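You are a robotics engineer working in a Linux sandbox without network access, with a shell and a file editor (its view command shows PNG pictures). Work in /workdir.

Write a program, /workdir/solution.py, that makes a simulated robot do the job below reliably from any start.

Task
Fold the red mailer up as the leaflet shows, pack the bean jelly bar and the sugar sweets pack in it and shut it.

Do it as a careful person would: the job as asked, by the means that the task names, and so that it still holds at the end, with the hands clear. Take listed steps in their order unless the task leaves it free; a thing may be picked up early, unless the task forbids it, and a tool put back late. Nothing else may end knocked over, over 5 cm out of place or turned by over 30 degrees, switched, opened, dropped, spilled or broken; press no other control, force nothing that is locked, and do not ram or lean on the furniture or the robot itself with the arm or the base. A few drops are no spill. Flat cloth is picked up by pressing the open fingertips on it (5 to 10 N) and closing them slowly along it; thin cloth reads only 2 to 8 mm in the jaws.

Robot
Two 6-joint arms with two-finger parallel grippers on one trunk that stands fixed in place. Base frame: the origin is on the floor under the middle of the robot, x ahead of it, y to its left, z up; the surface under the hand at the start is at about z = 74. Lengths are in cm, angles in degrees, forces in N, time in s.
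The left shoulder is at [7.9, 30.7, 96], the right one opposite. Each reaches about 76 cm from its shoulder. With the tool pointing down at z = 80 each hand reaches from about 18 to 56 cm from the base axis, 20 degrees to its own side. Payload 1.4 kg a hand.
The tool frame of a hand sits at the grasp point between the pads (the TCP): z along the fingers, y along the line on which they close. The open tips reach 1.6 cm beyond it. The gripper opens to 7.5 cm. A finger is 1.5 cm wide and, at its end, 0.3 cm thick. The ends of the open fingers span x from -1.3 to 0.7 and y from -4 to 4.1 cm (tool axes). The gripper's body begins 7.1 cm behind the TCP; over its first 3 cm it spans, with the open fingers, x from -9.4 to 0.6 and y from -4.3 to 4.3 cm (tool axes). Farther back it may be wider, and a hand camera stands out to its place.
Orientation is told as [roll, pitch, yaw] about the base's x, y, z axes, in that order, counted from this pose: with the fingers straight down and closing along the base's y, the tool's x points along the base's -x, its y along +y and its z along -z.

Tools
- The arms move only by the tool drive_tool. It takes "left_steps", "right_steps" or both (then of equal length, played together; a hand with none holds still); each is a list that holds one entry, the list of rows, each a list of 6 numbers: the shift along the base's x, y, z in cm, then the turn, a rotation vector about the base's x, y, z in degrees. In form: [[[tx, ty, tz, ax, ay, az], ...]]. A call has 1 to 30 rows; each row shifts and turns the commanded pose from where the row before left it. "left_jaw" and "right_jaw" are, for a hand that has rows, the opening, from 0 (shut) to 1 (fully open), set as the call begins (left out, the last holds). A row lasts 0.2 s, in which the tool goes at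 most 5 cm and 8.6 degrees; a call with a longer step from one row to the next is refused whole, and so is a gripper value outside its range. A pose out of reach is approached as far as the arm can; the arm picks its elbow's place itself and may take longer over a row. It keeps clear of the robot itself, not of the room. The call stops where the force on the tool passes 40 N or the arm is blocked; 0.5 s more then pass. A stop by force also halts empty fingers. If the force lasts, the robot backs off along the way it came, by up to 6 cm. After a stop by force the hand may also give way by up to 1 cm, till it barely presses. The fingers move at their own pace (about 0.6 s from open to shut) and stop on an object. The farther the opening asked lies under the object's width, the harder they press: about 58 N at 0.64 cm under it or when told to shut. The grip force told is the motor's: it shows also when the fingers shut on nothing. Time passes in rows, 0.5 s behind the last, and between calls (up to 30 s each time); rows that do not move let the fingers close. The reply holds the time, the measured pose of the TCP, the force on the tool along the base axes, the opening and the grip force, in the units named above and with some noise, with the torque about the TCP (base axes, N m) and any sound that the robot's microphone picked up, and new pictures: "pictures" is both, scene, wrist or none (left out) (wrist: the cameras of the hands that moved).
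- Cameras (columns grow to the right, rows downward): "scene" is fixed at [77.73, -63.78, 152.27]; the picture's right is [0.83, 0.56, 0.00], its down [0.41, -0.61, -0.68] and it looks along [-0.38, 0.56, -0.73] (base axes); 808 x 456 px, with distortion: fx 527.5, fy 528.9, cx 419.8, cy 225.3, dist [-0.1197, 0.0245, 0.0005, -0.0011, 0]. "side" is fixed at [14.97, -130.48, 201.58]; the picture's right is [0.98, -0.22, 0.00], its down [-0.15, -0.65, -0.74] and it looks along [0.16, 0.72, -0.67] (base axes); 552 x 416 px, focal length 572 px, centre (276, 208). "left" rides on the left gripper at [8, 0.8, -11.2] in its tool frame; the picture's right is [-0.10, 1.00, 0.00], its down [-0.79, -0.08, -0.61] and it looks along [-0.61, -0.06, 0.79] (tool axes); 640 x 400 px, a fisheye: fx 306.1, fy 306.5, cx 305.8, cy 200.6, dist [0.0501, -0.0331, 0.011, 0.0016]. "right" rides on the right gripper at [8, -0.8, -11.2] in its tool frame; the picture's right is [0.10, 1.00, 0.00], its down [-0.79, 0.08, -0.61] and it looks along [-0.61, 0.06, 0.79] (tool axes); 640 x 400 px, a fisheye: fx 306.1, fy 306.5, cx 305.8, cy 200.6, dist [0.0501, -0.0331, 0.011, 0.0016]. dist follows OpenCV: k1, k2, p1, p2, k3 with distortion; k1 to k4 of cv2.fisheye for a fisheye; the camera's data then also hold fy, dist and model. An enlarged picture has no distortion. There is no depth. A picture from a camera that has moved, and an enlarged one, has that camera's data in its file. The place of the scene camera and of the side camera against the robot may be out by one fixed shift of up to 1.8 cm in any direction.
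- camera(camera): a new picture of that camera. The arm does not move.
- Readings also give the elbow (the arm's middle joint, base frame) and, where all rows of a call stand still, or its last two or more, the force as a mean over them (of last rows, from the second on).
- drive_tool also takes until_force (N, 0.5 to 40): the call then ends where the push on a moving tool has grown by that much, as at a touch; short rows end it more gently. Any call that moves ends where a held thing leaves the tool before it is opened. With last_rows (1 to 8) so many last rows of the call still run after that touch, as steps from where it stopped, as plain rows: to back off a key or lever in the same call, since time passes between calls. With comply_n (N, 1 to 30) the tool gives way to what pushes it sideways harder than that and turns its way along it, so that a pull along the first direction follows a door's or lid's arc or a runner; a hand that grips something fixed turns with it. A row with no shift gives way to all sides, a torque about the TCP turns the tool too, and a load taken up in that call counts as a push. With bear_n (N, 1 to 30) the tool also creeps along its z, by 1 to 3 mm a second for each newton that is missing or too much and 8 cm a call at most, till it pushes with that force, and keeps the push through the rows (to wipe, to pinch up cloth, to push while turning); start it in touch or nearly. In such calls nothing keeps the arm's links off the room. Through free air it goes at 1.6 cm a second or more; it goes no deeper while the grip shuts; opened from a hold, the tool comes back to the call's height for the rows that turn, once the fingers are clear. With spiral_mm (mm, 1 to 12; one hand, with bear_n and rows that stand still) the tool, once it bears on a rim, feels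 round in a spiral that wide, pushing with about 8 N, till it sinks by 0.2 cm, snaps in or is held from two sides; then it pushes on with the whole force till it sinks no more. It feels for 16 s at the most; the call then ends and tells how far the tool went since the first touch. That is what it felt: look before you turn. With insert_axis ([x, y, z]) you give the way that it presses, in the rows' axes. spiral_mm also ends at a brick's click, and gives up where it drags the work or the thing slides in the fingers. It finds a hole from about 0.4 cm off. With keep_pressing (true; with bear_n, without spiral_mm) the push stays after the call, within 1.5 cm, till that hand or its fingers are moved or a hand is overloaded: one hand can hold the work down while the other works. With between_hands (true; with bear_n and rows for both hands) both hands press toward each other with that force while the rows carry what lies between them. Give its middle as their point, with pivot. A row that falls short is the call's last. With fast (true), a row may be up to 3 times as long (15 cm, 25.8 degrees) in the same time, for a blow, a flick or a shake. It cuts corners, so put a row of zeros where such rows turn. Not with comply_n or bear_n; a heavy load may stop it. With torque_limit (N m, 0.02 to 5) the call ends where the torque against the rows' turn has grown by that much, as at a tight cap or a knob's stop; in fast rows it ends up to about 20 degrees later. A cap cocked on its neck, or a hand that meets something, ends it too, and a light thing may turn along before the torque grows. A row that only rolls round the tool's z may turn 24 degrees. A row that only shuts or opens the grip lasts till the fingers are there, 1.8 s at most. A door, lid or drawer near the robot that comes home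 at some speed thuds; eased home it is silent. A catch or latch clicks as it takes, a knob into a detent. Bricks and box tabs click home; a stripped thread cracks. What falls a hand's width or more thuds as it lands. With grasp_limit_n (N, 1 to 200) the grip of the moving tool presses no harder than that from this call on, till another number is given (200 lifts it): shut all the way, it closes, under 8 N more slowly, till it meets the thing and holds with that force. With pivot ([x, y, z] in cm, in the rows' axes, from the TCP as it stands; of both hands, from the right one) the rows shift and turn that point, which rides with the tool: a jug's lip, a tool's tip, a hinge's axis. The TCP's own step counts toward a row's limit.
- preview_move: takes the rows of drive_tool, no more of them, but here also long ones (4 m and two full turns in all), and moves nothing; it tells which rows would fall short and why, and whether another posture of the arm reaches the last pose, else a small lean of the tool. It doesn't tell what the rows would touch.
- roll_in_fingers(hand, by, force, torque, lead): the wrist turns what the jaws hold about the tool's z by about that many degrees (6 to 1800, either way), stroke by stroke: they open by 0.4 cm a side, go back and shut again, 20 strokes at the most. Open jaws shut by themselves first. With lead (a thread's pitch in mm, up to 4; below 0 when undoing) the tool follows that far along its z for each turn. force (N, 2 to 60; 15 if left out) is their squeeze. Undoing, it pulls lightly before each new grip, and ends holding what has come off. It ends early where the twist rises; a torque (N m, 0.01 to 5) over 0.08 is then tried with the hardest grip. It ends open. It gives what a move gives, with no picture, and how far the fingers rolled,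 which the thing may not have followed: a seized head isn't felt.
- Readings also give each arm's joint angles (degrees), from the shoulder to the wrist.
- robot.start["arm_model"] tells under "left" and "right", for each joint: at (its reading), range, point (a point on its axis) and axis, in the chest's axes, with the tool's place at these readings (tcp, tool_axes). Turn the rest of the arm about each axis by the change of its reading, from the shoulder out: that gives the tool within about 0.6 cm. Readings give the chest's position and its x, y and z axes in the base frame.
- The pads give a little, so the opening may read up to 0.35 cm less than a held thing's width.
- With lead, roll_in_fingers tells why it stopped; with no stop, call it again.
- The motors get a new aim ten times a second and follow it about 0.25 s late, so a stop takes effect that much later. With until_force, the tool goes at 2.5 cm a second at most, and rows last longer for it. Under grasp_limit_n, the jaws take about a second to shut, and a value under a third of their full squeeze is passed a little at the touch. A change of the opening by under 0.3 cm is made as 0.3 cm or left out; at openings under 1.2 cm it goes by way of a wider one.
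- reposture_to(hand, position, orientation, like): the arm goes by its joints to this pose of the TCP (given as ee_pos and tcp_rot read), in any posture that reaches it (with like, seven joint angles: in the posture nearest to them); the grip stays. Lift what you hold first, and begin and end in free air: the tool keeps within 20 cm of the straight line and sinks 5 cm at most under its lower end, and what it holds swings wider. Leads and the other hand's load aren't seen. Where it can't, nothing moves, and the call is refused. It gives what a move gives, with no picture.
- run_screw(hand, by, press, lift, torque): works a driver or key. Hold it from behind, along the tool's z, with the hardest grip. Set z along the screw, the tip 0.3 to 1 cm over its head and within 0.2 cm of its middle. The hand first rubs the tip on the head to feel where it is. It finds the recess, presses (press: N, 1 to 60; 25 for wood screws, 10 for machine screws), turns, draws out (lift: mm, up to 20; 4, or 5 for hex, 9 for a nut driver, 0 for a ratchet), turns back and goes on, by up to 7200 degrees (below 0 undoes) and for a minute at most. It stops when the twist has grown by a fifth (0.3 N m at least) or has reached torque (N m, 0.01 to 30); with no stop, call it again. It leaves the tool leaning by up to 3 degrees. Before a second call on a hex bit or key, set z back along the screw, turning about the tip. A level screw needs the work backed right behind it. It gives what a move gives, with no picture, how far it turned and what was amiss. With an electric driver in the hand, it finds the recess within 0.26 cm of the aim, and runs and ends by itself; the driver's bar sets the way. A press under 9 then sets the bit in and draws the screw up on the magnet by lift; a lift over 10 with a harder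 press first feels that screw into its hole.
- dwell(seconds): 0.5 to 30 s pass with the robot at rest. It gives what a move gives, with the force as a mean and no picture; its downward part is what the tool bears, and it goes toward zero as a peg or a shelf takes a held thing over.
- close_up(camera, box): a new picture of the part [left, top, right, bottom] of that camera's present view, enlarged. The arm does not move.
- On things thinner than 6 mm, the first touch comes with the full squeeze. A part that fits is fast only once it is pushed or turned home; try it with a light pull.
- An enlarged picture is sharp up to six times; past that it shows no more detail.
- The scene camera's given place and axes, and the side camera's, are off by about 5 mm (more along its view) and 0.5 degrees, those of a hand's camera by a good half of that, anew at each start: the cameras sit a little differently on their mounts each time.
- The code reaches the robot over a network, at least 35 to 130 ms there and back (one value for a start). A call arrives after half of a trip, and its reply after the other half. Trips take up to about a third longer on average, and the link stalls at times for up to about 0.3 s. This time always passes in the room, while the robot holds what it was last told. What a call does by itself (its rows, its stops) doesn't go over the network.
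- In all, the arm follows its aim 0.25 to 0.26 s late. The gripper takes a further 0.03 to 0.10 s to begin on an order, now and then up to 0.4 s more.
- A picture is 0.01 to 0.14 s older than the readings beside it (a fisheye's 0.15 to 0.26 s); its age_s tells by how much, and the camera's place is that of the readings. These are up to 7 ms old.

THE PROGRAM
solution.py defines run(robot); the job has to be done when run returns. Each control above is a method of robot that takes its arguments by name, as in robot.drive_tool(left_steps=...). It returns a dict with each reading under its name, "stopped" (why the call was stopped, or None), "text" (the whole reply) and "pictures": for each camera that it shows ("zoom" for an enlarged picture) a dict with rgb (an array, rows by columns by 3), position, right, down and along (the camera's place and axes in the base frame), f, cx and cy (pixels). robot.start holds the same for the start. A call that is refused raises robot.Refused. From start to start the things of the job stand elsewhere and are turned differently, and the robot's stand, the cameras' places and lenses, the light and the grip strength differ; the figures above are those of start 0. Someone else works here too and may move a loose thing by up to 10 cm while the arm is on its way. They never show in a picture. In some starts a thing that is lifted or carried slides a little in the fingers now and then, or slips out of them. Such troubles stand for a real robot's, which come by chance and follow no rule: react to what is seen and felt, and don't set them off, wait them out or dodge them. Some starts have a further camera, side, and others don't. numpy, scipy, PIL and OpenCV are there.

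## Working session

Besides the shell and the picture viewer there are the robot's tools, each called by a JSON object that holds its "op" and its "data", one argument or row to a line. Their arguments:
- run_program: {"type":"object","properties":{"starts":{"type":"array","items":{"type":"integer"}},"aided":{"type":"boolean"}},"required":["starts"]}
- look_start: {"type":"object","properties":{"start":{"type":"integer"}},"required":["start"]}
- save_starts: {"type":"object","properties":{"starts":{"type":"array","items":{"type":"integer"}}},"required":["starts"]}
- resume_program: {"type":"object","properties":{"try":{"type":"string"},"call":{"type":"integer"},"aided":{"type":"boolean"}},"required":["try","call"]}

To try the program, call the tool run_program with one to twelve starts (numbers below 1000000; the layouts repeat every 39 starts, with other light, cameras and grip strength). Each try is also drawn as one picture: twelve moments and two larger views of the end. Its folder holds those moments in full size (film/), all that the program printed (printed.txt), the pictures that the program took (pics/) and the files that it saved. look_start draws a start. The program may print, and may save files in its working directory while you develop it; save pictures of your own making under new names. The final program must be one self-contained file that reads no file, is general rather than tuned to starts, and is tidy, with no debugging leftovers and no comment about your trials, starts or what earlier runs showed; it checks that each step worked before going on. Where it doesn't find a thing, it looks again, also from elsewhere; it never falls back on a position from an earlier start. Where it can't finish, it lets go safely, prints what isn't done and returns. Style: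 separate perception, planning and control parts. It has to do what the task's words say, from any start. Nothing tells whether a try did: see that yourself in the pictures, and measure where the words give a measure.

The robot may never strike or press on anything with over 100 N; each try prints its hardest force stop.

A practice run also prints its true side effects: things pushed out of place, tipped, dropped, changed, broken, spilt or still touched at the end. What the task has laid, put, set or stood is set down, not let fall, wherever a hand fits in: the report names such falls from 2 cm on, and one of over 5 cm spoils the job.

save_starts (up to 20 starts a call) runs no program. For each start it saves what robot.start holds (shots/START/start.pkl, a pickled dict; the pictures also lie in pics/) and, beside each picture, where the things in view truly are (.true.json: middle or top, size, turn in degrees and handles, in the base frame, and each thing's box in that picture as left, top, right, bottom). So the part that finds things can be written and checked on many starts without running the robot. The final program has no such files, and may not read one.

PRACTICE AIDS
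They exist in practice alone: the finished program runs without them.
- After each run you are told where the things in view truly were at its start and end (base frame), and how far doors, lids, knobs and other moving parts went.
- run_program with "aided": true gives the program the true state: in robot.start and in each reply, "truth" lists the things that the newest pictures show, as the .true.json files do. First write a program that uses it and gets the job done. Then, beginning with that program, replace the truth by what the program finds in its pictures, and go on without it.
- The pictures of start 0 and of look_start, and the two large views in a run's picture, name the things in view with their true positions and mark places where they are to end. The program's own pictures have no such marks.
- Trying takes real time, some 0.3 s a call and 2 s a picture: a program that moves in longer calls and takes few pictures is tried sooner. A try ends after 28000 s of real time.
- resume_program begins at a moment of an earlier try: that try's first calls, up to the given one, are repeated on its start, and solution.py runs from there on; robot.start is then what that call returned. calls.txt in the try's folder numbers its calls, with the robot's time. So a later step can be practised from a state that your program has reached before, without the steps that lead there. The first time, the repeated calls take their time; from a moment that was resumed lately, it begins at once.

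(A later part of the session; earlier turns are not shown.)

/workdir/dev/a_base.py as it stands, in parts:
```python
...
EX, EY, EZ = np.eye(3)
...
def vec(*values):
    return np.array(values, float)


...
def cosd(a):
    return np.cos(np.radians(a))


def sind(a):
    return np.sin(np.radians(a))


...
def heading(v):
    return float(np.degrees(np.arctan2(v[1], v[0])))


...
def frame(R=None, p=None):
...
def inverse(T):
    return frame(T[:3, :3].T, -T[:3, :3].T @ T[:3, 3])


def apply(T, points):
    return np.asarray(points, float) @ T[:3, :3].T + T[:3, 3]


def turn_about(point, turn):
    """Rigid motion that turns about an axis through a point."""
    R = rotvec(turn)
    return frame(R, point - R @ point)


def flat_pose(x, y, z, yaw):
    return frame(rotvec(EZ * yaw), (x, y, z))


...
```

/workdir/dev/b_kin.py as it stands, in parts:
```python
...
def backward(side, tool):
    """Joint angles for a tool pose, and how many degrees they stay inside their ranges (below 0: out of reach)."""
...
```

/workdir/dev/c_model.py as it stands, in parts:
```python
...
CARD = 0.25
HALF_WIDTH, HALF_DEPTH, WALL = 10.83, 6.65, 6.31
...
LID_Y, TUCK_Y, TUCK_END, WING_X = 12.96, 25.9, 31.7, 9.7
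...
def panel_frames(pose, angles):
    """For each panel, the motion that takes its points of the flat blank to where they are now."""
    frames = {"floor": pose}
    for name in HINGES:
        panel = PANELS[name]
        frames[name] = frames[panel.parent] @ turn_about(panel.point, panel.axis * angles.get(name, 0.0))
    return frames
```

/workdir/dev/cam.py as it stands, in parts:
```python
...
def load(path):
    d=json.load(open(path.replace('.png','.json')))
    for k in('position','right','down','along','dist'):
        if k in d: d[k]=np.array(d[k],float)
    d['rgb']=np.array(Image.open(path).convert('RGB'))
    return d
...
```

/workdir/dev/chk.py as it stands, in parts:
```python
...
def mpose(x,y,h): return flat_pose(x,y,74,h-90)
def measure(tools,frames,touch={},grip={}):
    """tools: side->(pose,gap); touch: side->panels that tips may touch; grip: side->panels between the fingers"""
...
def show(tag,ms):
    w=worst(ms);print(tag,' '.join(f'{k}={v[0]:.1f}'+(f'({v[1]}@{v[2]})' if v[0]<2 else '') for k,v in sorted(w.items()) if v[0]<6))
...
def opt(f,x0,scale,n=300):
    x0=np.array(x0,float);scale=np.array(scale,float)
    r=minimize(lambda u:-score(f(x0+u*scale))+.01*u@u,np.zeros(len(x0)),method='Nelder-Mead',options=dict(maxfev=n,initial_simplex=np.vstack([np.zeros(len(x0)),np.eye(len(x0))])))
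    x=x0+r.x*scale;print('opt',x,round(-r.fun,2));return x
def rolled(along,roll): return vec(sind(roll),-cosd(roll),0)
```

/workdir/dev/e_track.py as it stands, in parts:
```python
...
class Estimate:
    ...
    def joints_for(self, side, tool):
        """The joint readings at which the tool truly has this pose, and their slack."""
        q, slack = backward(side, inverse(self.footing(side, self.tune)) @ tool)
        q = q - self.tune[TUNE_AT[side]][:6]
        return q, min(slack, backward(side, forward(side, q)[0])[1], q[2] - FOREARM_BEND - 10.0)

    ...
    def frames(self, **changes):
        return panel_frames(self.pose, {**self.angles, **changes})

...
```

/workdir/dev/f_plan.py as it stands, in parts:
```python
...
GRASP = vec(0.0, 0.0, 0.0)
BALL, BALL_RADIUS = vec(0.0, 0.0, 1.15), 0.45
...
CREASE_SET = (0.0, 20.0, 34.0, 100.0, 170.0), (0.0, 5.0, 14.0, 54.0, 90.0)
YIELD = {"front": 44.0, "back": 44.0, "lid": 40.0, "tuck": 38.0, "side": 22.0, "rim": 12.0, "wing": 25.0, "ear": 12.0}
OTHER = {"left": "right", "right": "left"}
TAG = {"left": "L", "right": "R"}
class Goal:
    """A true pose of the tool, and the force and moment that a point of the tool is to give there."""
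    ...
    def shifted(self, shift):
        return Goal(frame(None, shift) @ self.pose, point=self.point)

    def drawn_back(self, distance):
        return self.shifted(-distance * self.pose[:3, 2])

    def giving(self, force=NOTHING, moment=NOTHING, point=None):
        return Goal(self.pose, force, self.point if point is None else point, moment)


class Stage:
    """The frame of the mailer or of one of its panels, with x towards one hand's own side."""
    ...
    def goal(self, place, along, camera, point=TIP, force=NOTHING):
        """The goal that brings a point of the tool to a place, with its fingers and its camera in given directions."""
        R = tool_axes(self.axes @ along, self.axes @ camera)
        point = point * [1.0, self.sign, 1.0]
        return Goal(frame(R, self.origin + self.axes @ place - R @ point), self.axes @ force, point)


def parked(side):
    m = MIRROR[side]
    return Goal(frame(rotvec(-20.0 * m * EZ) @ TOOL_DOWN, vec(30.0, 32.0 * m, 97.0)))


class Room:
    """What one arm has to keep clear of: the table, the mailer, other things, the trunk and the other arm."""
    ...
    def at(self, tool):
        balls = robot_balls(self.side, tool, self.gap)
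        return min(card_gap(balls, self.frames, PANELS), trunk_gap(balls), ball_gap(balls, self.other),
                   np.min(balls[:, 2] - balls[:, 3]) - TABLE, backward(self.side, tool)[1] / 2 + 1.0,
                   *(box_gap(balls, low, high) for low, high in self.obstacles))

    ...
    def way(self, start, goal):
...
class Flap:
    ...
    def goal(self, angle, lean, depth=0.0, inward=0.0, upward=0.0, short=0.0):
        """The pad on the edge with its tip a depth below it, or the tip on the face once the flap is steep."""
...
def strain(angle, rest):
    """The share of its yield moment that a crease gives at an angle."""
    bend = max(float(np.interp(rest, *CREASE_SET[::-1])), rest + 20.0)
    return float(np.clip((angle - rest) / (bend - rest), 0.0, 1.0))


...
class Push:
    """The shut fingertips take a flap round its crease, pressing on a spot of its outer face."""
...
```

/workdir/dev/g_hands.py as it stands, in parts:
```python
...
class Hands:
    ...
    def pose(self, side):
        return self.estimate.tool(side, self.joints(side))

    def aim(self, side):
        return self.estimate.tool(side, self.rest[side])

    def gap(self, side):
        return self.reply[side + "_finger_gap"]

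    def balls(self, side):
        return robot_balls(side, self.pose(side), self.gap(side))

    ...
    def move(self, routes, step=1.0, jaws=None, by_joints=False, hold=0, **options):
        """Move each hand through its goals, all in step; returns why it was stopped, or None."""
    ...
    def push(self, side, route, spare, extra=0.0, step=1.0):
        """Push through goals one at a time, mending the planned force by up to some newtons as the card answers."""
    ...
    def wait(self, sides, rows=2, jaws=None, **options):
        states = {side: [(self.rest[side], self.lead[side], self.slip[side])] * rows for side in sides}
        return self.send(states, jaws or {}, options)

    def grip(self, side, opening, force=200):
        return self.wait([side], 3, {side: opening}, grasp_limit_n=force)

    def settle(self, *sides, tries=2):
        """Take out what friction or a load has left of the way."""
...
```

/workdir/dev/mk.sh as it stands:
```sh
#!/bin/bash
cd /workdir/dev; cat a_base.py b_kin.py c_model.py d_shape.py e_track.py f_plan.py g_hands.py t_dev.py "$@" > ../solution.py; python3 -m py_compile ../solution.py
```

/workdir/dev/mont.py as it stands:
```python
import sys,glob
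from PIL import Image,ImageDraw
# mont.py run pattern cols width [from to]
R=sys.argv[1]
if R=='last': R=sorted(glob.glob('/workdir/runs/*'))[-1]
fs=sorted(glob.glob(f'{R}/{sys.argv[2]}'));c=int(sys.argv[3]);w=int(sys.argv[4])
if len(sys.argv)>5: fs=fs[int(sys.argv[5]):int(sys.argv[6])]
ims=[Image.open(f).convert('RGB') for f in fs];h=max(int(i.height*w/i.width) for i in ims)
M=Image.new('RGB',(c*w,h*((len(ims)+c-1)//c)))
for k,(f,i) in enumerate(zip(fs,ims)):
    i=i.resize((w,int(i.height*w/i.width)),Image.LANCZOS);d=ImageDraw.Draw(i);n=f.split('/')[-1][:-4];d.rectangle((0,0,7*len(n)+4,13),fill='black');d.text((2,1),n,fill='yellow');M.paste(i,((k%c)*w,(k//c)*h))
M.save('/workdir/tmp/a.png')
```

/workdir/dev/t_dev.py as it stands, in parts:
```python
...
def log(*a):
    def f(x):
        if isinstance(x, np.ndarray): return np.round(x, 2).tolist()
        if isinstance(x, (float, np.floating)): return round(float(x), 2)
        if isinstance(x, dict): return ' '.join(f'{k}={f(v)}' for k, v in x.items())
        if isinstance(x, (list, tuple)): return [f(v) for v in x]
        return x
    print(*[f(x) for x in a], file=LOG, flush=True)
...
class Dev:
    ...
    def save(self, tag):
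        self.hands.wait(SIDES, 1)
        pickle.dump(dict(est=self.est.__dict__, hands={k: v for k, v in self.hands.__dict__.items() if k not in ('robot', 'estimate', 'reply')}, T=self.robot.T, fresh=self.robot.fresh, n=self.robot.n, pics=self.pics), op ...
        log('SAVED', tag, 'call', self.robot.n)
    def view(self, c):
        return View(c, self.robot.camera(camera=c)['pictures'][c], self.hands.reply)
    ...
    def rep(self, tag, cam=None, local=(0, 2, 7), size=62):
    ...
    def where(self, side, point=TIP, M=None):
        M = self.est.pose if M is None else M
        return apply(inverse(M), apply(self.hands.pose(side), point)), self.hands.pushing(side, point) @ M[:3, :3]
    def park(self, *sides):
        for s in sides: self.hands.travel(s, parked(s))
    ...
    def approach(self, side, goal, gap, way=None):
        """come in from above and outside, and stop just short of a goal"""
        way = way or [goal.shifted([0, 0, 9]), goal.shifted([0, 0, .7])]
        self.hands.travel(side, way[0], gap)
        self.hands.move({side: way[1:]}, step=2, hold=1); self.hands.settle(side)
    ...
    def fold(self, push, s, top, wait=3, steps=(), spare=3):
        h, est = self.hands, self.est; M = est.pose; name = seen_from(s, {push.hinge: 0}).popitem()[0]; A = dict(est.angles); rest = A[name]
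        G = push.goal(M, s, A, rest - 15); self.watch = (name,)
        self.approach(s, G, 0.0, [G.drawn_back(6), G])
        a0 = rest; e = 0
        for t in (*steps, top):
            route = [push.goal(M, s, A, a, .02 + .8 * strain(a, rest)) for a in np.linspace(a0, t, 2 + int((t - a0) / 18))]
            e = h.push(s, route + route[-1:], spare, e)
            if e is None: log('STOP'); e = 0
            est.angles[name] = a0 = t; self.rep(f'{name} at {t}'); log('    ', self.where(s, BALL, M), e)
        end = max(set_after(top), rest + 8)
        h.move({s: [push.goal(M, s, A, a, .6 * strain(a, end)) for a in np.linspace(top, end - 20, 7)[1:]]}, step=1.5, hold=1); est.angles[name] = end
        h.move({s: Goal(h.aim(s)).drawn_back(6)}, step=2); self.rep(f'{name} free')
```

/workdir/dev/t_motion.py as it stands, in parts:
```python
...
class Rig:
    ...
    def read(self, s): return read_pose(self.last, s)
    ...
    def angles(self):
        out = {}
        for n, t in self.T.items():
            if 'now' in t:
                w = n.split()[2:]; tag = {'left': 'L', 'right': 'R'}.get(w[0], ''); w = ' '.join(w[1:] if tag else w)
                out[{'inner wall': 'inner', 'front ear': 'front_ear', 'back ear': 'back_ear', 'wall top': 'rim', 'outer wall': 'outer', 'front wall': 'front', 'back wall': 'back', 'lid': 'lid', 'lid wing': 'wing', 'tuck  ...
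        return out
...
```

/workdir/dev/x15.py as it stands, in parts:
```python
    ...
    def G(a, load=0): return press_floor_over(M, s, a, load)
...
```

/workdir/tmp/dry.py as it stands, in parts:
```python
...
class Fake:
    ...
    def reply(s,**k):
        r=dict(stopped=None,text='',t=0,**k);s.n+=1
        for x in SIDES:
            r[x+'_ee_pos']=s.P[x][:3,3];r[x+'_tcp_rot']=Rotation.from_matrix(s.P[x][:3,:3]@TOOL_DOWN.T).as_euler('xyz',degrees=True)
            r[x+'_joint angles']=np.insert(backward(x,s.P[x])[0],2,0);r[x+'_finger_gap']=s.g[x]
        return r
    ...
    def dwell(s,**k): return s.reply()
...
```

```bash
cd /workdir; cat > tmp/p14.py <<'E'
exec(open('/workdir/dev/chk.py').read())
A=dict(front=89.2,back=89.2,lid=4,**{k+t:90 for k in ('front_ear','back_ear','outer','rim','inner') for t in 'LR'})
def tuck_grip(frames,side,x=1.0,lean=.5):
    return Stage(frames['tuck'],side).goal((x,TUCK_END-2.0,CARD/2),(-lean,-1,0),EX,GRASP)
Ms=[mpose(40,0,0),mpose(38.5,1,4),mpose(41.5,-1,-4)]
def wing(x):
    keys=[(-15,x[0],x[1],x[2]),(80,x[3],x[4],x[5]),(168,x[6],x[7],x[8])]
    P=Push('wingR',(13.7,19.6),25,keys); out=[]
    for M in Ms:
        for a in (-15,10,45,80,110,140,165):
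            B={**A,'wingR':max(a,0),'wingL':90}; F=panel_frames(M,B)
            out.append(measure({'right':(P.goal(M,'right',B,a).pose,0),'left':(tuck_grip(F,'left',x[9],x[10]).pose,.3)},F,touch={'right':('wingR','lid')},grip={'left':('tuck',)}))
    return out
x=opt(wing,[-1.5,-.1,-30,-1.5,.8,-40,-.6,1.6,-40,1,.5],[.4,.2,25,.4,.3,25,.3,.4,25,1,.15],500); show('wing',wing(x))
def tuck(x):
    out=[]
    for M in Ms:
        for a in (0,30,60,90,112):
            B={**A,'wingR':90,'wingL':90,'tuck':a,'lid':8}; F=panel_frames(M,B)
            out.append(measure({'right':(tuck_grip(F,'right',x[0],x[1]).pose,.3)},F,grip={'right':('tuck',)}))
    return out
show('tuck',tuck(x[9:]))
E
time python3 tmp/p14.py
```

```text
opt [ -2.    -0.14 -47.66  -1.5   -0.12 -26.53  -0.23   1.67 -41.33   3.63   0.91] 0.93
wing hands=5.0 lcard=3.0 lslack=2.6 rcard=2.0 rslack=2.4
tuck rcard=1.1(outerR:50@14) rslack=-6.0(@9) rtable=3.1 rtrunk=0.1(@9)
real	0m29.699s
user	0m29.177s
sys	0m0.126s
```

```bash
cd /workdir; cat > tmp/p15.py <<'E'
exec(open('/workdir/dev/chk.py').read())
A=dict(front=89.2,back=89.2,lid=4,**{k+t:90 for k in ('front_ear','back_ear','outer','rim','inner') for t in 'LR'})
def tuck_grip(frames,side,x=1.0,lean=.5,cam=1):
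    return Stage(frames['tuck'],side).goal((x,TUCK_END-2.0,CARD/2),(-lean,-1,0),cam*EX,GRASP)
for cx,hd in ((40,0),(40,20),(43,10)):
 for cam in (1,-1):
  for lean in (0,.3,.6):
    M=mpose(cx,0,hd);row=[]
    for lid,a in ((4,0),(4,30),(4,60),(0,90),(-4,108)):
        B={**A,'wingR':90,'wingL':90,'tuck':a,'lid':lid}; F=panel_frames(M,B);G=tuck_grip(F,'right',3,lean,cam)
        m=measure({'right':(G.pose,.3)},F,grip={'right':('tuck',)});q,sl=backward('right',G.pose)
        row.append('%4.0f %4.1f %4.1f |'%(sl,m['rcard'][0],m['rtrunk'][0]))
    print(cx,hd,cam,lean,*row,np.round(q))
E
time python3 tmp/p15.py
```

```text
40 0 1 0  -14  4.4 29.9 |   40  4.4 23.6 |   41  4.4 14.7 |   12  4.4  5.2 |  -22  4.4  2.5 | [  55.   58.  120. -110.  143. -108.]
40 0 1 0.3    5  4.3 29.9 |   58  4.3 22.8 |   46  4.3 14.4 |    5  4.3  4.2 |  -23  4.3  1.7 | [  51.   54.  132. -111.  123. -102.]
40 0 1 0.6   20  3.6 29.9 |   59  3.6 23.5 |   37  3.6 13.4 |   -0  3.6  4.3 |  -24  3.6  1.9 | [  45.   52.  139. -112.  103. -100.]
40 0 -1 0   -2  4.4 29.9 |   -5  4.4 24.3 |    3  4.4 14.7 |    1  3.0  4.3 |  -32  2.1  1.7 | [  46.   54.  137. -120.  134.   77.]
40 0 -1 0.3    2  3.3 29.3 |    2  3.3 24.3 |   11  3.3 13.8 |   -3  0.6  5.3 |  -29 -0.2  3.1 | [  37.   51.  142. -117.  109.   82.]
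40 0 -1 0.6    5  2.3 28.0 |    6  2.3 24.3 |   15  2.3 13.6 |   -2  0.0  7.2 |  -24 -0.7  5.3 | [  29.   49.  142. -112.   87.   84.]
40 20 1 0  -14  4.4 29.1 |   50  4.4 23.0 |   43  4.4 14.7 |    6  4.4  5.0 |  -21  4.4  2.4 | [  51.   54.  129. -109.  120.  -98.]
40 20 1 0.3  -10  4.3 30.4 |   44  4.3 23.8 |   39  4.3 14.7 |    1  4.3  5.4 |  -24  4.3  2.9 | [  44.   53.  136. -112.   96.  -95.]
40 20 1 0.6   -0  3.6 30.4 |   40  3.6 24.6 |   36  3.6 15.1 |   -0  3.6  6.7 |  -24  3.6  4.4 | [  36.   52.  139. -112.   75.  -94.]
40 20 -1 0  -14  4.4 30.5 |   16  4.4 24.8 |   20  4.4 15.5 |   -0  3.0  6.5 |  -26  2.1  4.2 | [  37.   52.  138. -114.  106.   86.]
40 20 -1 0.3    2  3.3 30.4 |   22  3.3 26.1 |   24  3.3 16.5 |    1  0.6  8.8 |  -23 -0.2  7.0 | [  28.   51.  137. -111.   81.   88.]
40 20 -1 0.6    9  2.3 30.4 |   26  2.3 26.7 |   27  2.3 18.0 |    5  0.0 11.4 |  -17 -0.7 10.3 | [  22.   51.  132. -105.   61.   89.]
43 10 1 0  -24  4.4 32.4 |   38  4.4 26.0 |   49  4.4 16.6 |   12  4.4  7.3 |  -16  4.4  4.9 | [  50.   56.  120. -104.  128. -101.]
43 10 1 0.3  -12  4.3 33.0 |   51  4.3 26.3 |   43  4.3 15.9 |    6  4.3  7.1 |  -19  4.3  4.7 | [  44.   54.  130. -107.  106.  -98.]
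43 10 1 0.6   -3  3.6 33.0 |   48  3.6 26.9 |   40  3.6 15.8 |    3  3.6  7.8 |  -19  3.6  5.6 | [  37.   52.  134. -107.   86.  -96.]
43 10 -1 0  -13  4.4 33.1 |    8  4.4 27.5 |   14  4.4 16.6 |    3  3.0  7.7 |  -23  2.1  5.4 | [  38.   53.  133. -111.  117.   83.]
43 10 -1 0.3    3  3.3 33.0 |   14  3.3 27.8 |   19  3.3 16.8 |    3  0.6  9.2 |  -20 -0.2  7.6 | [  29.   51.  134. -108.   92.   86.]
43 10 -1 0.6   13  2.3 32.8 |   18  2.3 28.0 |   22  2.3 17.9 |    5  0.0 11.4 |  -15 -0.7 10.4 | [  23.   50.  131. -103.   72.   87.]
real	0m0.669s
user	0m0.791s
sys	0m0.062s
```

```bash
cd /workdir; python3 - <<'E'
import pickle
S=pickle.load(open('runs/062_start0/tray.pkl','rb'))
for k,t in S['T'].items():
    if 'bar' in k or 'pack' in k or 'inside' in k or k=='red mailer': print(t)
E
cat > tmp/p14.py <<'E'
exec(open('/workdir/dev/chk.py').read())
A=dict(front=89.2,back=89.2,lid=4,**{k+t:90 for k in ('front_ear','back_ear','outer','rim','inner') for t in 'LR'})
def tuck_grip(frames,side,x=3.0,lean=.6):
    return Stage(frames['tuck'],side).goal((x,TUCK_END-2.0,CARD/2),(-lean,-1,0),EX,GRASP)
Ms=[mpose(40,0,0),mpose(38.5,1,4),mpose(41.5,-1,-4)]
def wing(x):
    keys=[(-15,x[0],x[1],x[2]),(80,x[3],x[4],x[5]),(168,x[6],x[7],x[8])]
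    P=Push('wingR',(13.7,19.6),25,keys); out=[]
    for M in Ms:
        for a in (-15,10,45,80,110,140,168):
            B={**A,'wingR':max(a,0),'wingL':90}; F=panel_frames(M,B)
            out.append(measure({'right':(P.goal(M,'right',B,a).pose,0),'left':(tuck_grip(F,'left').pose,.3)},F,touch={'right':('wingR','lid')},grip={'left':('tuck',)}))
    return out
show('wing',wing([-2,-.14,-47,-1.5,.3,-27,-.3,1.67,-41]))
def close(x):
    out=[]
    for M in Ms:
        for lid,a in ((4,30),(4,48),(30,70),(50,80),(62,108),(70,105)):
            B={**A,'wingR':90,'wingL':90,'tuck':a,'lid':lid}; F=panel_frames(M,B)
            P=Push('tuck',(2.5,TUCK_Y+3.5),38,[(30,x[0],x[1],x[2]),(108,x[3],x[4],x[5])])
            T={'right':(P.goal(M,'right',B,a).pose,0)}
            if lid>45: T['left']=(Stage(M,'left').goal((-x[9],HALF_DEPTH+1.4,0),(x[6],x[7],-1),rolled(0,x[8])).pose,0)
            out.append(measure(T,F,touch={'right':('tuck','front','lid')},grip={'left':('back',)}))
    return out
x=opt(close,[-.3,1,60,-.3,.8,60,-.6,0,60,2],[.3,.4,30,.3,.3,30,.3,.2,40,1],500); show('close',close(x))
E
time python3 tmp/p14.py
```

```text
{'name': 'red mailer', 'centre': [41.5, -1.6, 74.1], 'size': [21.6, 13.3, 0.3], 'yaw': -93.0, 'tilt': 0, 'foot_top_z': [74.0, 74.3]}
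{'name': 'bean jelly bar', 'centre': [51.7, 27.9, 74.9], 'size': [14.0, 4.5, 1.9], 'yaw': 86.0, 'tilt': 0, 'foot_top_z': [74.0, 75.9]}
{'name': 'red mailer inside', 'top': [41.9, -1.6, 74.3], 'size': [17.2, 10.6], 'yaw': -93.0}
{'name': 'sugar sweets pack', 'centre': [55.3, -33.0, 74.9], 'size': [11.0, 5.2, 1.8], 'yaw': 94.0, 'tilt': 0, 'foot_top_z': [74.0, 75.8]}
wing hands=4.7 lcard=3.6 lslack=1.1(@14) rcard=1.8(wingR:3@15) rslack=2.4
opt [-0.21  0.33 26.58 -0.37  1.23 74.97 -0.85 -0.2  83.01  1.75] -0.88
close hands=3.5 lcard=0.1(lid:26@3) lslack=0.2(@15) ltable=2.7 rcard=1.0(tuck:3@6) rslack=2.0 rtrunk=2.8
real	0m19.763s
user	0m19.721s
sys	0m0.090s
```

```bash
cd /workdir/dev; cat >> f_plan.py <<'E'


def tuck_grip(frames, side):
    return Stage(frames["tuck"], side).goal((3.0, TUCK_END - 2.0, CARD / 2), (-0.6, -1.0, 0.0), EX, GRASP)


WING_PUSH = Push("wingR", (13.7, 19.6), YIELD["wing"],
                 [(-15, -2.0, -0.14, -47), (80, -1.5, 0.3, -27), (168, -0.3, 1.67, -41)])
TUCK_PUSH = Push("tuck", (1.0, TUCK_Y + 3.5), YIELD["tuck"], [(30, -0.25, 0.4, 35), (108, -0.37, 1.2, 70)])


def item_grip(pose, side, lean=0.15):
    """Across an item, whose frame lies under its middle with x along it."""
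    return Stage(pose, side).goal((0.0, 0.0, 0.45), (-lean, 0.0, -1.0), EX)
E
cat >> x_steps.py <<'E'
def pack(d, name, s, y, tilt):
    h, est = d.hands, d.est; M = est.pose; t = d.robot.T[name]; w = t['size'][1]
    yaw = heading(M[:3, 0]); yaw = yaw + (t['yaw'] - yaw + 90) % 180 - 90
    G = item_grip(flat_pose(*t['centre'][:2], 74, yaw), s)
    d.approach(s, G, 7.5, [G.shifted(8 * EZ), G]); h.wait([s], 6, {s: 0}, grasp_limit_n=5); log(name, 'gap', h.gap(s), h.reply[s + '_gripper_force'])
    h.move({s: G.shifted(10 * EZ)}, step=2)
    P = M @ frame(None, (0, y, CARD)) @ turn_about(vec(0, -w / 2, 0), EX * tilt); G = item_grip(P, s)
    above = G.shifted(M[:3, :3] @ vec(0, -2.5 if tilt > 10 else -.5, 8))
    h.move({s: Room(est, s, w, h.balls(OTHER[s]), ()).way(h.aim(s), above)}, step=3, by_joints=True)
    h.move({s: G.shifted(.6 * EZ)}, step=1.2, hold=1); h.settle(s); d.rep('over'); h.move({s: G.giving(-1 * EZ)}, step=.5, hold=1); log('   ', h.gap(s), d.where(s))
    h.wait([s], 3, {s: w + .7}, grasp_limit_n=200); h.move({s: above}, step=1.2); d.park(s); d.rep('packed')
    t = d.robot.T[name]; log('   ', apply(inverse(est.pose), t['centre']), t['yaw'], t['tilt'])
def hold_tuck(d, s, down=16):
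    h, est = d.hands, d.est; G = tuck_grip(est.frames(), s)
    d.approach(s, G, 4.5, [G.drawn_back(5), G]); h.grip(s, 0, 58); log('tuck gap', h.gap(s))
    h.move({s: G.giving(-down * EZ)}, step=.6, hold=1)
def let_go(d, s):
    h = d.hands; h.move({s: Goal(h.aim(s))}); h.grip(s, 3.5); h.move({s: Goal(h.aim(s)).drawn_back(5)}, step=2); d.park(s)
def wing(d, s, top=170, wait=2):
    h, est = d.hands, d.est; M = est.pose; name = 'wing' + TAG[s]; A = dict(est.angles); rest = A[name]; push = WING_PUSH
    G = push.goal(M, s, A, rest - 15); d.watch = (name, 'lid', 'tuck')
    d.approach(s, G, 0.0, [G.drawn_back(6), G]); a0 = rest; e = 0
    for t in (45, 95, 140, top):
        route = [push.goal(M, s, A, a, .02 + .8 * strain(a, rest)) for a in np.linspace(a0, t, 2 + int((t - a0) / 18))]
        e = h.push(s, route + route[-1:], 3, e)
        if e is None: log('STOP'); e = 0
        est.angles[name] = a0 = t; d.rep(f'{name} at {t}'); log('    ', d.where(s, BALL, M), e)
    for _ in range(wait): d.robot.dwell(seconds=30)
    d.rep('held'); end = 90
    h.move({s: [push.goal(M, s, A, a, .6 * strain(a, end)) for a in np.linspace(top, end - 20, 7)[1:]]}, step=1.5, hold=1); est.angles[name] = end
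    h.move({s: Goal(h.aim(s)).drawn_back(6)}, step=2); d.park(s); d.rep(f'{name} free')
E
cat > x21.py <<'E'
def run(robot):
    d = Dev(robot, '/workdir/runs/062_start0/tray.pkl'); h = d.hands; d.watch = ('front', 'back')
    pack(d, 'bean jelly bar', 'left', 3.5, 22); pack(d, 'sugar sweets pack', 'right', -1.4, 4); d.save('packed')
    d.watch = ('lid', 'tuck'); d.rep('lid')
    hold_tuck(d, 'left'); d.rep('hold'); wing(d, 'right'); let_go(d, 'left'); d.rep('one'); d.save('wingR')
E
./mk.sh x_steps.py x21.py
```

```text
(no output)
```

{"op": "resume_program", "data": {
  "try": "062_start0",
  "call": 410,
  "aided": true
}}

```text
start 0: the program ran to its end; ended at 992 s after 81 calls; force stops 0; side effects: none; picture: runs/063_start0/film.png
truly, at the start (base frame, cm): red mailer middle [33.7, -12.4, 74.1], turned -80.0 degrees; bean jelly bar middle [48.9, 19.3, 74.9], turned 72.0 degrees; red mailer inside top [34.1, -12.3, 74.3], turned -80.0 degrees; sugar sweets pack middle [55.3, -33.0, 74.9], turned 94.0 degrees; red mailer right inner wall middle [37.3, -33.0, 74.1], turned to 0.0 degrees (shut 90.0, open 0.0); red mailer right front ear middle [26.5, -27.4, 74.1], turned to -0.0 degrees (shut 90.0, open 0.0); red mailer right wall top middle [36.7, -29.6, 74.1], turned to 0.0 degrees (shut 90.0, open 0.0); red mailer right outer wall middle [36.1, -26.2, 74.1], turned to 0.0 degrees (shut 90.0, open 0.0); red mailer left inner wall middle [30.0, 8.2, 74.1], turned to 0.0 degrees (shut 90.0, open 0.0); red mailer left wall top middle [30.6, 4.8, 74.1], turned to 0.0 degrees (shut 90.0, open 0.0); red mailer right back ear middle [45.5, -24.0, 74.1], turned to 0.0 degrees (shut 90.0, open 0.0); red mailer left outer wall middle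 [31.2, 1.4, 74.1], turned to 0.0 degrees (shut 90.0, open 0.0); red mailer left back ear middle [40.9, 2.5, 74.1], turned to 0.0 degrees (shut 90.0, open 0.0); red mailer front wall middle [24.0, -14.1, 74.1], turned to 0.0 degrees (shut 90.0, open 0.0)
truly, at the end (base frame, cm): red mailer middle [41.1, -1.5, 74.1], turned -94.0 degrees; bean jelly bar middle [45.4, -1.1, 75.2], turned 86.0 degrees; red mailer inside top [41.5, -1.5, 74.3], turned -94.0 degrees; sugar sweets pack middle [53.6, -40.9, 74.9], turned 97.0 degrees; red mailer right lid wing middle [46.7, -13.9, 87.1], turned to -11.5 degrees (shut 90.0, open 0.0); red mailer right wall top middle [40.4, -12.0, 80.4], turned to 91.5 degrees (shut 90.0, open 0.0); red mailer right outer wall middle [40.4, -12.3, 77.3], turned to 89.6 degrees (shut 90.0, open 0.0); red mailer left lid wing middle [47.7, 10.2, 87.1], turned to 0.9 degrees (shut 90.0, open 0.0); red mailer right inner wall middle [40.5, -11.6, 77.3], turned to 87.9 degrees (shut 90.0, open 0.0); red mailer left wall top middle [41.7, 9.0, 80.5], turned to 88.1 degrees (shut 90.0, open 0.0); red mailer left front ear middle [38.0, 9.2, 77.2], turned to 89.6 degrees (shut 90.0, open 0.0); red mailer left outer wall middle [41.8, 9.4, 77.3], turned to 89.6 degrees (shut 90.0, open 0.0); red mailer left inner wall middle [41.7, 8.6, 77.4], turned to 91.2 degrees (shut 90.0, open 0.0); red mailer tuck flap middle [46.0, -1.8, 96.1], turned to -1.3 degrees (shut 90.0, open 0.0); red mailer lid middle [47.0, -1.8, 86.9], turned to 7.2 degrees (shut 90.0, open 0.0); red mailer front wall middle [34.4, -1.1, 77.3], turned to 89.4 degrees (shut 90.0, open 0.0)
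truly, parts that move: red mailer right inner wall turns from 90 (shut) to 0 (open) degrees: 0 at the start, 0 to 87.9 on the way, 87.9 at the end; red mailer right front ear turns from 90 (shut) to 0 (open) degrees: -0 at the start, -0 to -0 on the way, -0 at the end; red mailer right wall top turns from 90 (shut) to 0 (open) degrees: 0 at the start, 0 to 91.6 on the way, 91.5 at the end; red mailer right outer wall turns from 90 (shut) to 0 (open) degrees: 0 at the start, 0 to 89.6 on the way, 89.6 at the end; red mailer left inner wall turns from 90 (shut) to 0 (open) degrees: 0 at the start, 0 to 108.1 on the way, 91.2 at the end; red mailer left wall top turns from 90 (shut) to 0 (open) degrees: 0 at the start, 0 to 88.2 on the way, 88.1 at the end; red mailer right back ear turns from 90 (shut) to 0 (open) degrees: 0 at the start, 0 to 0 on the way, 0 at the end; red mailer left outer wall turns from 90 (shut) to 0 (open) degrees: 0 at the start, 0 to 90 on the way, 89.6 at the end
```

```bash
cd /workdir; cat $(ls -d runs/* | tail -1)/log.txt | cut -c1-220; python3 dev/mont.py last 'pics/*zoom.png' 4 390
```

```text
bean jelly bar gap 4.51 6.3
[421] over: [41.6, -1.6, 74.0, -2.8, 0.0] front=89.3 back=89.2 lid=7.6 front_earR=89.6 back_earR=89.6 outerR=89.6 rimR=91.6 innerR=87.8 front_earL=89.6 back_earL=89.6 outerL=89.6 rimL=88.2 innerL=91.2
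    4.51 [[-0.29, 2.87, 1.2], [0.4, 0.83, -1.39]]
[426] packed: [41.6, -1.6, 74.0, -2.8, 0.0] 
    [-0.56, 3.13, 1.2] 87.0 0
  [427] right hand out of reach, approached as far as the arm can: row 10 (row 10: joint 4 at its end (1 is at the shoulder); short by 1.3 cm and 3.0 degrees)
sugar sweets pack gap 0.0 45.0
  [432] right hand out of reach, approached as far as the arm can: row 5 (row 5: joint 4 at its end (1 is at the shoulder); short by 1.8 cm and 0.0 degrees)
  [434] the right forearm leant on something, up to 9 N
[437] over: [41.5, -1.6, 74.0, -2.8, 0.0] lid=5.2
    0.0 [[-0.12, -1.29, 1.01], [0.12, -0.18, -0.62]]
  [441] right hand out of reach, approached as far as the arm can: row 11 (row 11: joint 4 at its end (1 is at the shoulder); short by 1.6 cm and 3.0 degrees)
[442] packed: [41.2, -1.7, 74.0, -3.9, 0.0] lid=7.2
    [38.3, 14.97, 0.9] 97.0 0
SAVED packed call 443
[444] lid: [41.2, -1.7, 74.0, -3.9, 0.0] 
tuck gap 0.19
[451] hold: [41.1, -1.7, 74.0, -3.6, 0.0] lid=9.8 tuck=-5.4
  [452] right hand out of reach, approached as far as the arm can: row 6 (row 6: joint 4 at its end (1 is at the shoulder); short by 1.4 cm and 6.0 degrees)
[461] wingR at 45: [41.2, -1.6, 74.0, -3.4, 0.0] tuck=-7.5 wingR=-11.5
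     [[12.59, 3.27, 12.4], [1.2, -1.97, -0.32]] -4.4
[467] wingR at 95: [41.2, -1.6, 74.0, -3.4, 0.0] lid=11.3
     [[9.79, 2.16, 12.38], [1.31, -1.61, -0.55]] -5.55
[473] wingR at 140: [41.2, -1.6, 74.0, -3.4, 0.0] 
     [[6.95, 3.06, 12.39], [0.88, -1.32, -0.16]] -5.41
[478] wingR at 170: [41.2, -1.6, 74.0, -3.4, 0.0] 
     [[5.8, 4.76, 12.5], [2.0, -4.25, 2.65]] -5.38
[481] held: [41.2, -1.6, 74.0, -3.4, 0.0] 
[485] wingR free: [41.2, -1.6, 74.0, -3.4, 0.0] 
[490] one: [41.1, -1.5, 74.0, -3.5, 0.0] lid=7.2 tuck=-1.3
SAVED wingR call 491
```

View /workdir/tmp/a.png

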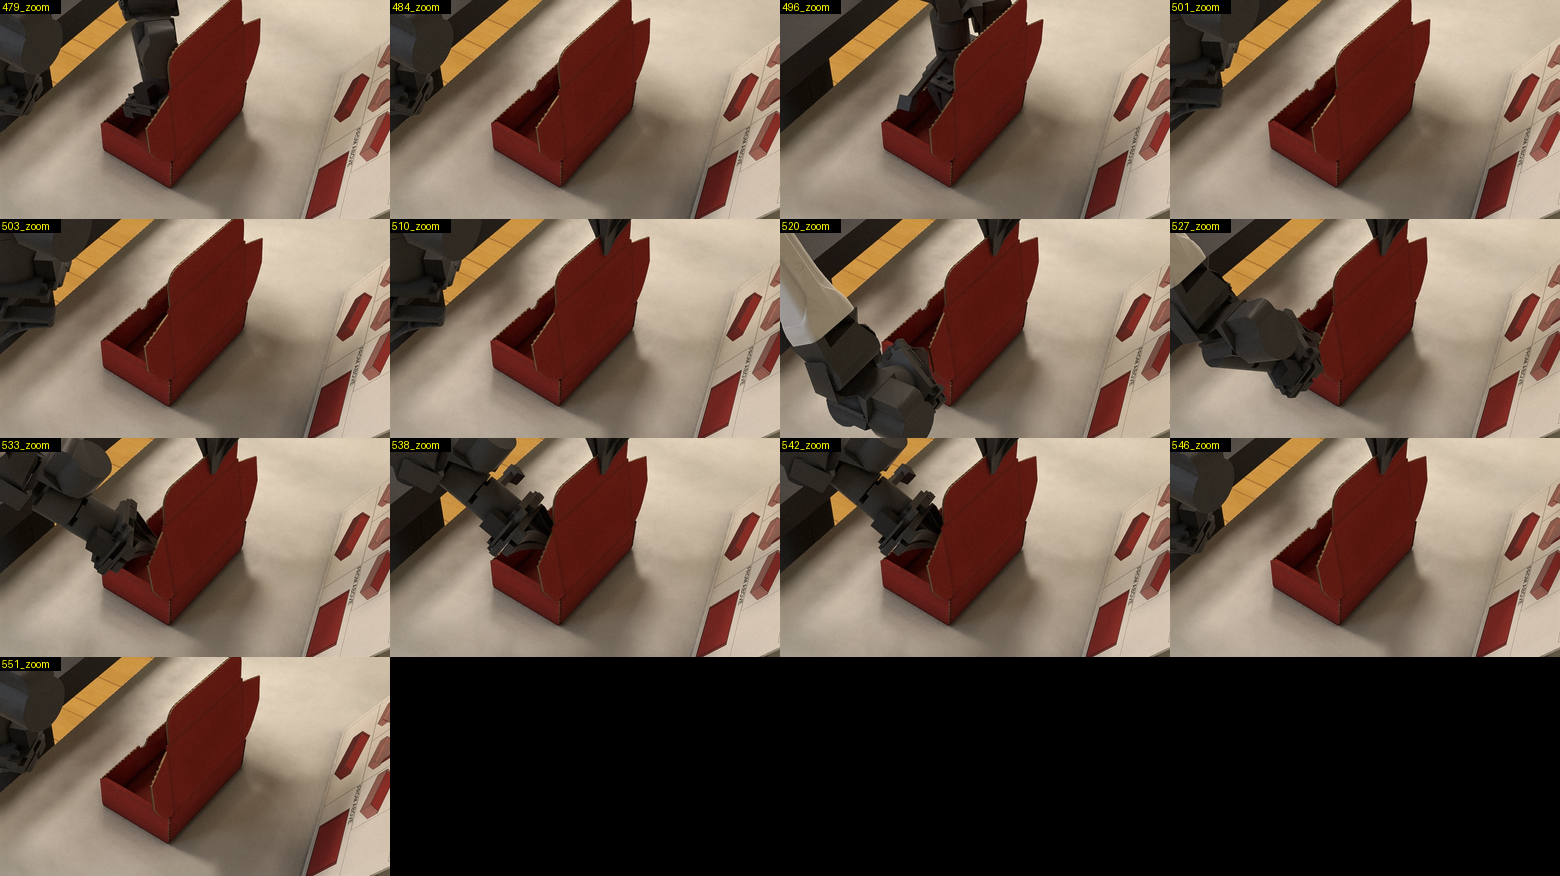

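```bash
cd /workdir; grep -nE "^ *(427|428|432|441|452)\b" runs/063_start0/calls.txt | cut -c1-300; cat > tmp/p16.py <<'E'
exec(open('/workdir/dev/chk.py').read())
import pickle
S=pickle.load(open('/workdir/runs/063_start0/packed.pkl','rb')); est=Estimate(); est.__dict__.update(S['est']); M=est.pose; s='right'
print(np.round(est.tune[17:34],1))
G=item_grip(flat_pose(55.3,-33,74,-86),s)
for g in (parked(s),G,G.shifted(8*EZ),G.shifted(10*EZ),WING_PUSH.goal(M,s,est.angles,-15),WING_PUSH.goal(M,s,est.angles,-15).drawn_back(6)):
    q,sl=est.joints_for(s,g.pose); print(np.round(q),round(sl,1), np.round(backward(s,g.pose)[1],1))
S=pickle.load(open('/workdir/shots/0/start.pkl','rb'))
for j in S['arm_model']['right']['joints'] if 'joints' in S['arm_model']['right'] else S['arm_model']['right']: print(j)
E
python3 tmp/p16.py
```

```text
427:427 844.3 s drive_tool
428:428 846.5 s drive_tool
432:432 856.9 s drive_tool
441:441 874.8 s drive_tool
452:452 889.8 s drive_tool
[ 0.1 -0.9 -0.3 -4.7  0.3 -1.7 -2.1 -0.  -0.3 -0.3 -0.5 -0.1 -0.2  0.   0.2 -0.1 -0.5]
[ -1.   9.  99.  79.  89. -20.] 8.8 14.8
[ -2.  71.  44.  72.  81. -94.] 7.1 19.0
[ -2.  71.  27.  90.  81. -94.] -1.9 11.9
[ -2.  75.  14.  98.  81. -94.] -10.5 9.1
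[-3. 63. 60. 70. 26. 24.] 18.4 24.7
[-9. 69. 43. 92. 28. 10.] -4.4 7.9
at
range
point
axis
slides
tcp
tool_axes
```

```bash
cd /workdir/dev; python3 - <<'E'
s=open('f_plan.py').read()
s=s.replace("backward(self.side, tool)[1] / 2 + 1.0,","self.estimate.joints_for(self.side, tool)[1] / 2 + 1.0,")
s=s.replace("[(-15, -2.0, -0.14, -47),","[(-15, -2.0, -0.05, -47),")
open('f_plan.py','w').write(s)
s=open('x_steps.py').read()
s=s.replace("""    G = item_grip(flat_pose(*t['centre'][:2], 74, yaw), s)
""","""    I = flat_pose(*t['centre'][:2], 74, yaw); lean = max((0, .15, .3, .45, .6), key=lambda l: min(est.joints_for(s, item_grip(I, s, l).shifted(5 * EZ).pose)[1], 12) - l); G = item_grip(I, s, lean); log('lean', lean)
""").replace("[G.shifted(8 * EZ), G]); h.wait","[G.shifted(4 * EZ), G]); h.wait").replace("h.move({s: G.shifted(10 * EZ)}, step=2)","h.move({s: G.shifted(4 * EZ)}, step=2)").replace("G = item_grip(P, s)\n","G = item_grip(P, s, lean)\n")
s=s.replace("d.approach(s, G, 0.0, [G.drawn_back(6), G]); a0 = rest","d.approach(s, G, 0.0, [G.drawn_back(3.5), G]); a0 = rest")
open('x_steps.py','w').write(s)
E
cat > x21.py <<'E'
def run(robot):
    d = Dev(robot, '/workdir/runs/063_start0/packed.pkl'); h = d.hands; d.watch = ('front', 'back')
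    d.view('scene'); pack(d, 'sugar sweets pack', 'right', -1.6, 4); d.save('packed')
    d.watch = ('lid', 'tuck'); d.rep('lid')
    hold_tuck(d, 'left'); d.rep('hold'); wing(d, 'right'); let_go(d, 'left'); d.rep('one'); d.save('wingR')
E
./mk.sh x_steps.py x21.py
```

```text
(no output)
```

{"op": "resume_program", "data": {
  "try": "063_start0",
  "call": 443,
  "aided": true
}}

```text
start 0: the program ran to its end; ended at 1024 s after 66 calls; force stops 0; side effects: none; picture: runs/064_start0/film.png
truly, at the start (base frame, cm): red mailer middle [33.7, -12.4, 74.1], turned -80.0 degrees; bean jelly bar middle [48.9, 19.3, 74.9], turned 72.0 degrees; red mailer inside top [34.1, -12.3, 74.3], turned -80.0 degrees; sugar sweets pack middle [55.3, -33.0, 74.9], turned 94.0 degrees; red mailer right inner wall middle [37.3, -33.0, 74.1], turned to 0.0 degrees (shut 90.0, open 0.0); red mailer right front ear middle [26.5, -27.4, 74.1], turned to -0.0 degrees (shut 90.0, open 0.0); red mailer right wall top middle [36.7, -29.6, 74.1], turned to 0.0 degrees (shut 90.0, open 0.0); red mailer right outer wall middle [36.1, -26.2, 74.1], turned to 0.0 degrees (shut 90.0, open 0.0); red mailer left inner wall middle [30.0, 8.2, 74.1], turned to 0.0 degrees (shut 90.0, open 0.0); red mailer left wall top middle [30.6, 4.8, 74.1], turned to 0.0 degrees (shut 90.0, open 0.0); red mailer right back ear middle [45.5, -24.0, 74.1], turned to 0.0 degrees (shut 90.0, open 0.0); red mailer left outer wall middle [31.2, 1.4, 74.1], turned to 0.0 degrees (shut 90.0, open 0.0); red mailer left back ear middle [40.9, 2.5, 74.1], turned to 0.0 degrees (shut 90.0, open 0.0); red mailer front wall middle [24.0, -14.1, 74.1], turned to 0.0 degrees (shut 90.0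, open 0.0)
truly, at the end (base frame, cm): red mailer middle [41.2, -1.6, 74.1], turned -93.0 degrees; bean jelly bar middle [45.5, -1.3, 75.2], turned 87.0 degrees; red mailer inside top [41.6, -1.7, 74.3], turned -93.0 degrees; sugar sweets pack middle [39.8, -1.7, 75.2], turned 87.0 degrees; red mailer right lid wing middle [44.4, -11.0, 86.8], turned to 103.4 degrees (shut 90.0, open 0.0); red mailer right wall top middle [40.7, -12.1, 80.4], turned to 91.5 degrees (shut 90.0, open 0.0); red mailer left lid wing middle [47.8, 10.1, 87.0], turned to 0.9 degrees (shut 90.0, open 0.0); red mailer right outer wall middle [40.7, -12.5, 77.3], turned to 89.6 degrees (shut 90.0, open 0.0); red mailer right inner wall middle [40.7, -11.8, 77.3], turned to 87.9 degrees (shut 90.0, open 0.0); red mailer left wall top middle [41.8, 8.9, 80.5], turned to 88.1 degrees (shut 90.0, open 0.0); red mailer left outer wall middle [41.8, 9.2, 77.3], turned to 89.6 degrees (shut 90.0, open 0.0); red mailer left inner wall middle [41.8, 8.5, 77.4], turned to 91.2 degrees (shut 90.0, open 0.0); red mailer tuck flap middle [46.1, -1.9, 96.1], turned to -1.3 degrees (shut 90.0, open 0.0); red mailer lid middle [47.2, -2.0, 86.9], turned to 8.0 degrees (shut 90.0, open 0.0); red mailer front wall middle [34.6, -1.3, 77.3], turned to 89.4 degrees (shut 90.0, open 0.0); red mailer back wall middle [47.9, -2.0, 77.3], turned to 89.2 degrees (shut 90.0, open 0.0)
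truly, parts that move: red mailer right inner wall turns from 90 (shut) to 0 (open) degrees: 0 at the start, 0 to 87.9 on the way, 87.9 at the end; red mailer right front ear turns from 90 (shut) to 0 (open) degrees: -0 at the start, -0 to -0 on the way, -0 at the end; red mailer right wall top turns from 90 (shut) to 0 (open) degrees: 0 at the start, 0 to 91.6 on the way, 91.5 at the end; red mailer right outer wall turns from 90 (shut) to 0 (open) degrees: 0 at the start, 0 to 89.6 on the way, 89.6 at the end; red mailer left inner wall turns from 90 (shut) to 0 (open) degrees: 0 at the start, 0 to 91.2 on the way, 91.2 at the end; red mailer left wall top turns from 90 (shut) to 0 (open) degrees: 0 at the start, 0 to 88.2 on the way, 88.1 at the end; red mailer right back ear turns from 90 (shut) to 0 (open) degrees: 0 at the start, 0 to 0 on the way, 0 at the end; red mailer left outer wall turns from 90 (shut) to 0 (open) degrees: 0 at the start, 0 to 89.6 on the way, 89.6 at the end
```

```bash
cd /workdir; cat $(ls -d runs/* | tail -1)/log.txt | cut -c1-220; python3 dev/mont.py last 'pics/*zoom.png' 4 390
```

```text
lean 0
sugar sweets pack gap 5.16 4.4
[455] over: [41.2, -1.7, 74.0, -3.8, 0.0] front=89.0 back=89.2 lid=6.7 front_earR=89.6 back_earR=89.6 outerR=89.6 rimR=91.5 innerR=87.8 front_earL=89.6 back_earL=89.6 outerL=89.6 rimL=88.2 innerL=91.2
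    5.16 [[-0.24, -1.32, 1.04], [0.02, -0.64, 1.81]]
[460] packed: [41.1, -1.7, 74.0, -3.6, 0.0] 
    [0.19, -1.39, 1.2] 86.0 0
SAVED packed call 461
[462] lid: [41.1, -1.7, 74.0, -3.6, 0.0] 
tuck gap 0.19
[469] hold: [41.0, -1.7, 74.0, -3.2, 0.0] lid=10.4 tuck=-6.2
[479] wingR at 45: [41.0, -1.6, 74.0, -3.6, 0.0] back=91.0 lid=13.0 tuck=-13.1 wingR=48.8
     [[12.62, 2.85, 13.12], [-0.84, -1.8, 0.62]] -2.19
[485] wingR at 95: [41.0, -1.6, 74.0, -3.6, 0.0] wingR=102.8
     [[9.67, 1.57, 12.93], [0.0, 0.1, 2.49]] -3.66
[491] wingR at 140: [41.0, -1.6, 74.0, -3.6, 0.0] wingR=141.7
     [[7.21, 2.42, 12.53], [0.36, -0.72, 5.16]] -3.33
[496] wingR at 170: [41.0, -1.6, 74.0, -3.6, 0.0] back=89.6 tuck=-9.0 wingR=172.0
     [[6.01, 4.31, 12.91], [-3.93, 7.52, -2.94]] -2.59
[499] held: [41.3, -1.6, 74.0, -3.3, 0.0] 
[503] wingR free: [41.3, -1.6, 74.0, -3.3, 0.0] wingR=103.4
[508] one: [41.2, -1.7, 74.0, -2.9, 0.0] lid=8.0 tuck=-1.3
SAVED wingR call 509
```

```bash
cd /workdir/dev; sed -i 's/"wing": 25.0/"wing": 13.0/' f_plan.py; cat >> f_plan.py <<'E'


def tuck_swing(pose, side, angles, angle, load):
    """The grip on the tuck flap as it is bent, bearing down through the upright lid."""
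    frames = panel_frames(pose, {**angles, "lid": 2.0, "tuck": angle})
    goal = tuck_grip(frames, side)
    crease = apply(inverse(goal.pose) @ frames["tuck"], (0.0, TUCK_Y, CARD / 2))
    moment = load * YIELD["tuck"]
    return goal.giving(pose[:3, :3] @ vec(0.0, moment / 13.0, -10.0), moment * pose[:3, 0], crease)
E
cat >> x_steps.py <<'E'
def tuck_bend(d, s, top=84):
    h, est = d.hands, d.est; M = est.pose; A = dict(est.angles); d.watch = ('lid', 'tuck')
    h.move({s: [tuck_swing(M, s, A, a, strain(a, 0)) for a in np.linspace(0, top, 7)]}, step=1.2, hold=2); d.rep('tuck bent')
    h.move({s: [tuck_swing(M, s, A, a, strain(a, 45)) for a in (70, 58, 45)]}, step=1.2, hold=1); est.angles['tuck'] = 45
    let_go(d, s); d.rep('tuck free')
def shut_goal(M, s, A, lid, tuck, rest, lid_load):
    B = {**A, 'lid': lid}; G = TUCK_PUSH.goal(M, s, B, tuck); F = panel_frames(M, {**B, 'tuck': tuck})['tuck']
    reach = TUCK_PUSH.spot[1] - TUCK_Y; N = YIELD['tuck'] * strain(tuck, rest) / reach
    f = (lid_load * YIELD['lid'] - N * (reach + 12.94 * cosd(tuck))) / (12.94 * sind(tuck))
    return G.giving(N * F[:3, 2] + f * F[:3, 1])
def pre_close(d, s):
    h, est = d.hands, d.est; M = est.pose; A = dict(est.angles); l0, t0 = A['lid'], A['tuck']; d.watch = ('lid', 'tuck', 'wingL', 'wingR')
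    G = shut_goal(M, s, A, l0, t0 - 14, t0, 0); d.approach(s, G, 0.0, [G.drawn_back(4), G])
    for l, t, u in ((l0 + 3, t0 + 8, .3), (25, t0 + 18, .9), (45, t0 + 18, 1), (62, t0 + 15, 1), (80, t0 + 12, 1)):
        G = shut_goal(M, s, A, l, t, t0, u); h.move({s: G}, step=1, hold=1); est.angles.update(lid=l, tuck=t); d.rep(f'lid {l}'); log('    ', d.where(s, BALL, M), G.force @ M[:3, :3])
    h.move({s: [shut_goal(M, s, A, l, t0 + t, t0, u) for l, t, u in ((65, 8, .6), (50, 2, .1), (40, -14, 0))]}, step=1.2); h.move({s: Goal(h.aim(s)).drawn_back(5)}, step=2); d.park(s); d.rep('lid free')
E
cat > x22.py <<'E'
def run(robot):
    d = Dev(robot, '/workdir/runs/064_start0/wingR.pkl'); h = d.hands; d.watch = ('lid', 'tuck')
    hold_tuck(d, 'right', 12); d.rep('hold'); wing(d, 'left', 166, 0); d.save('wingL'); tuck_bend(d, 'right'); d.save('tucked'); pre_close(d, 'right'); d.save('ajar')
E
./mk.sh x_steps.py x22.py
```

```text
(no output)
```

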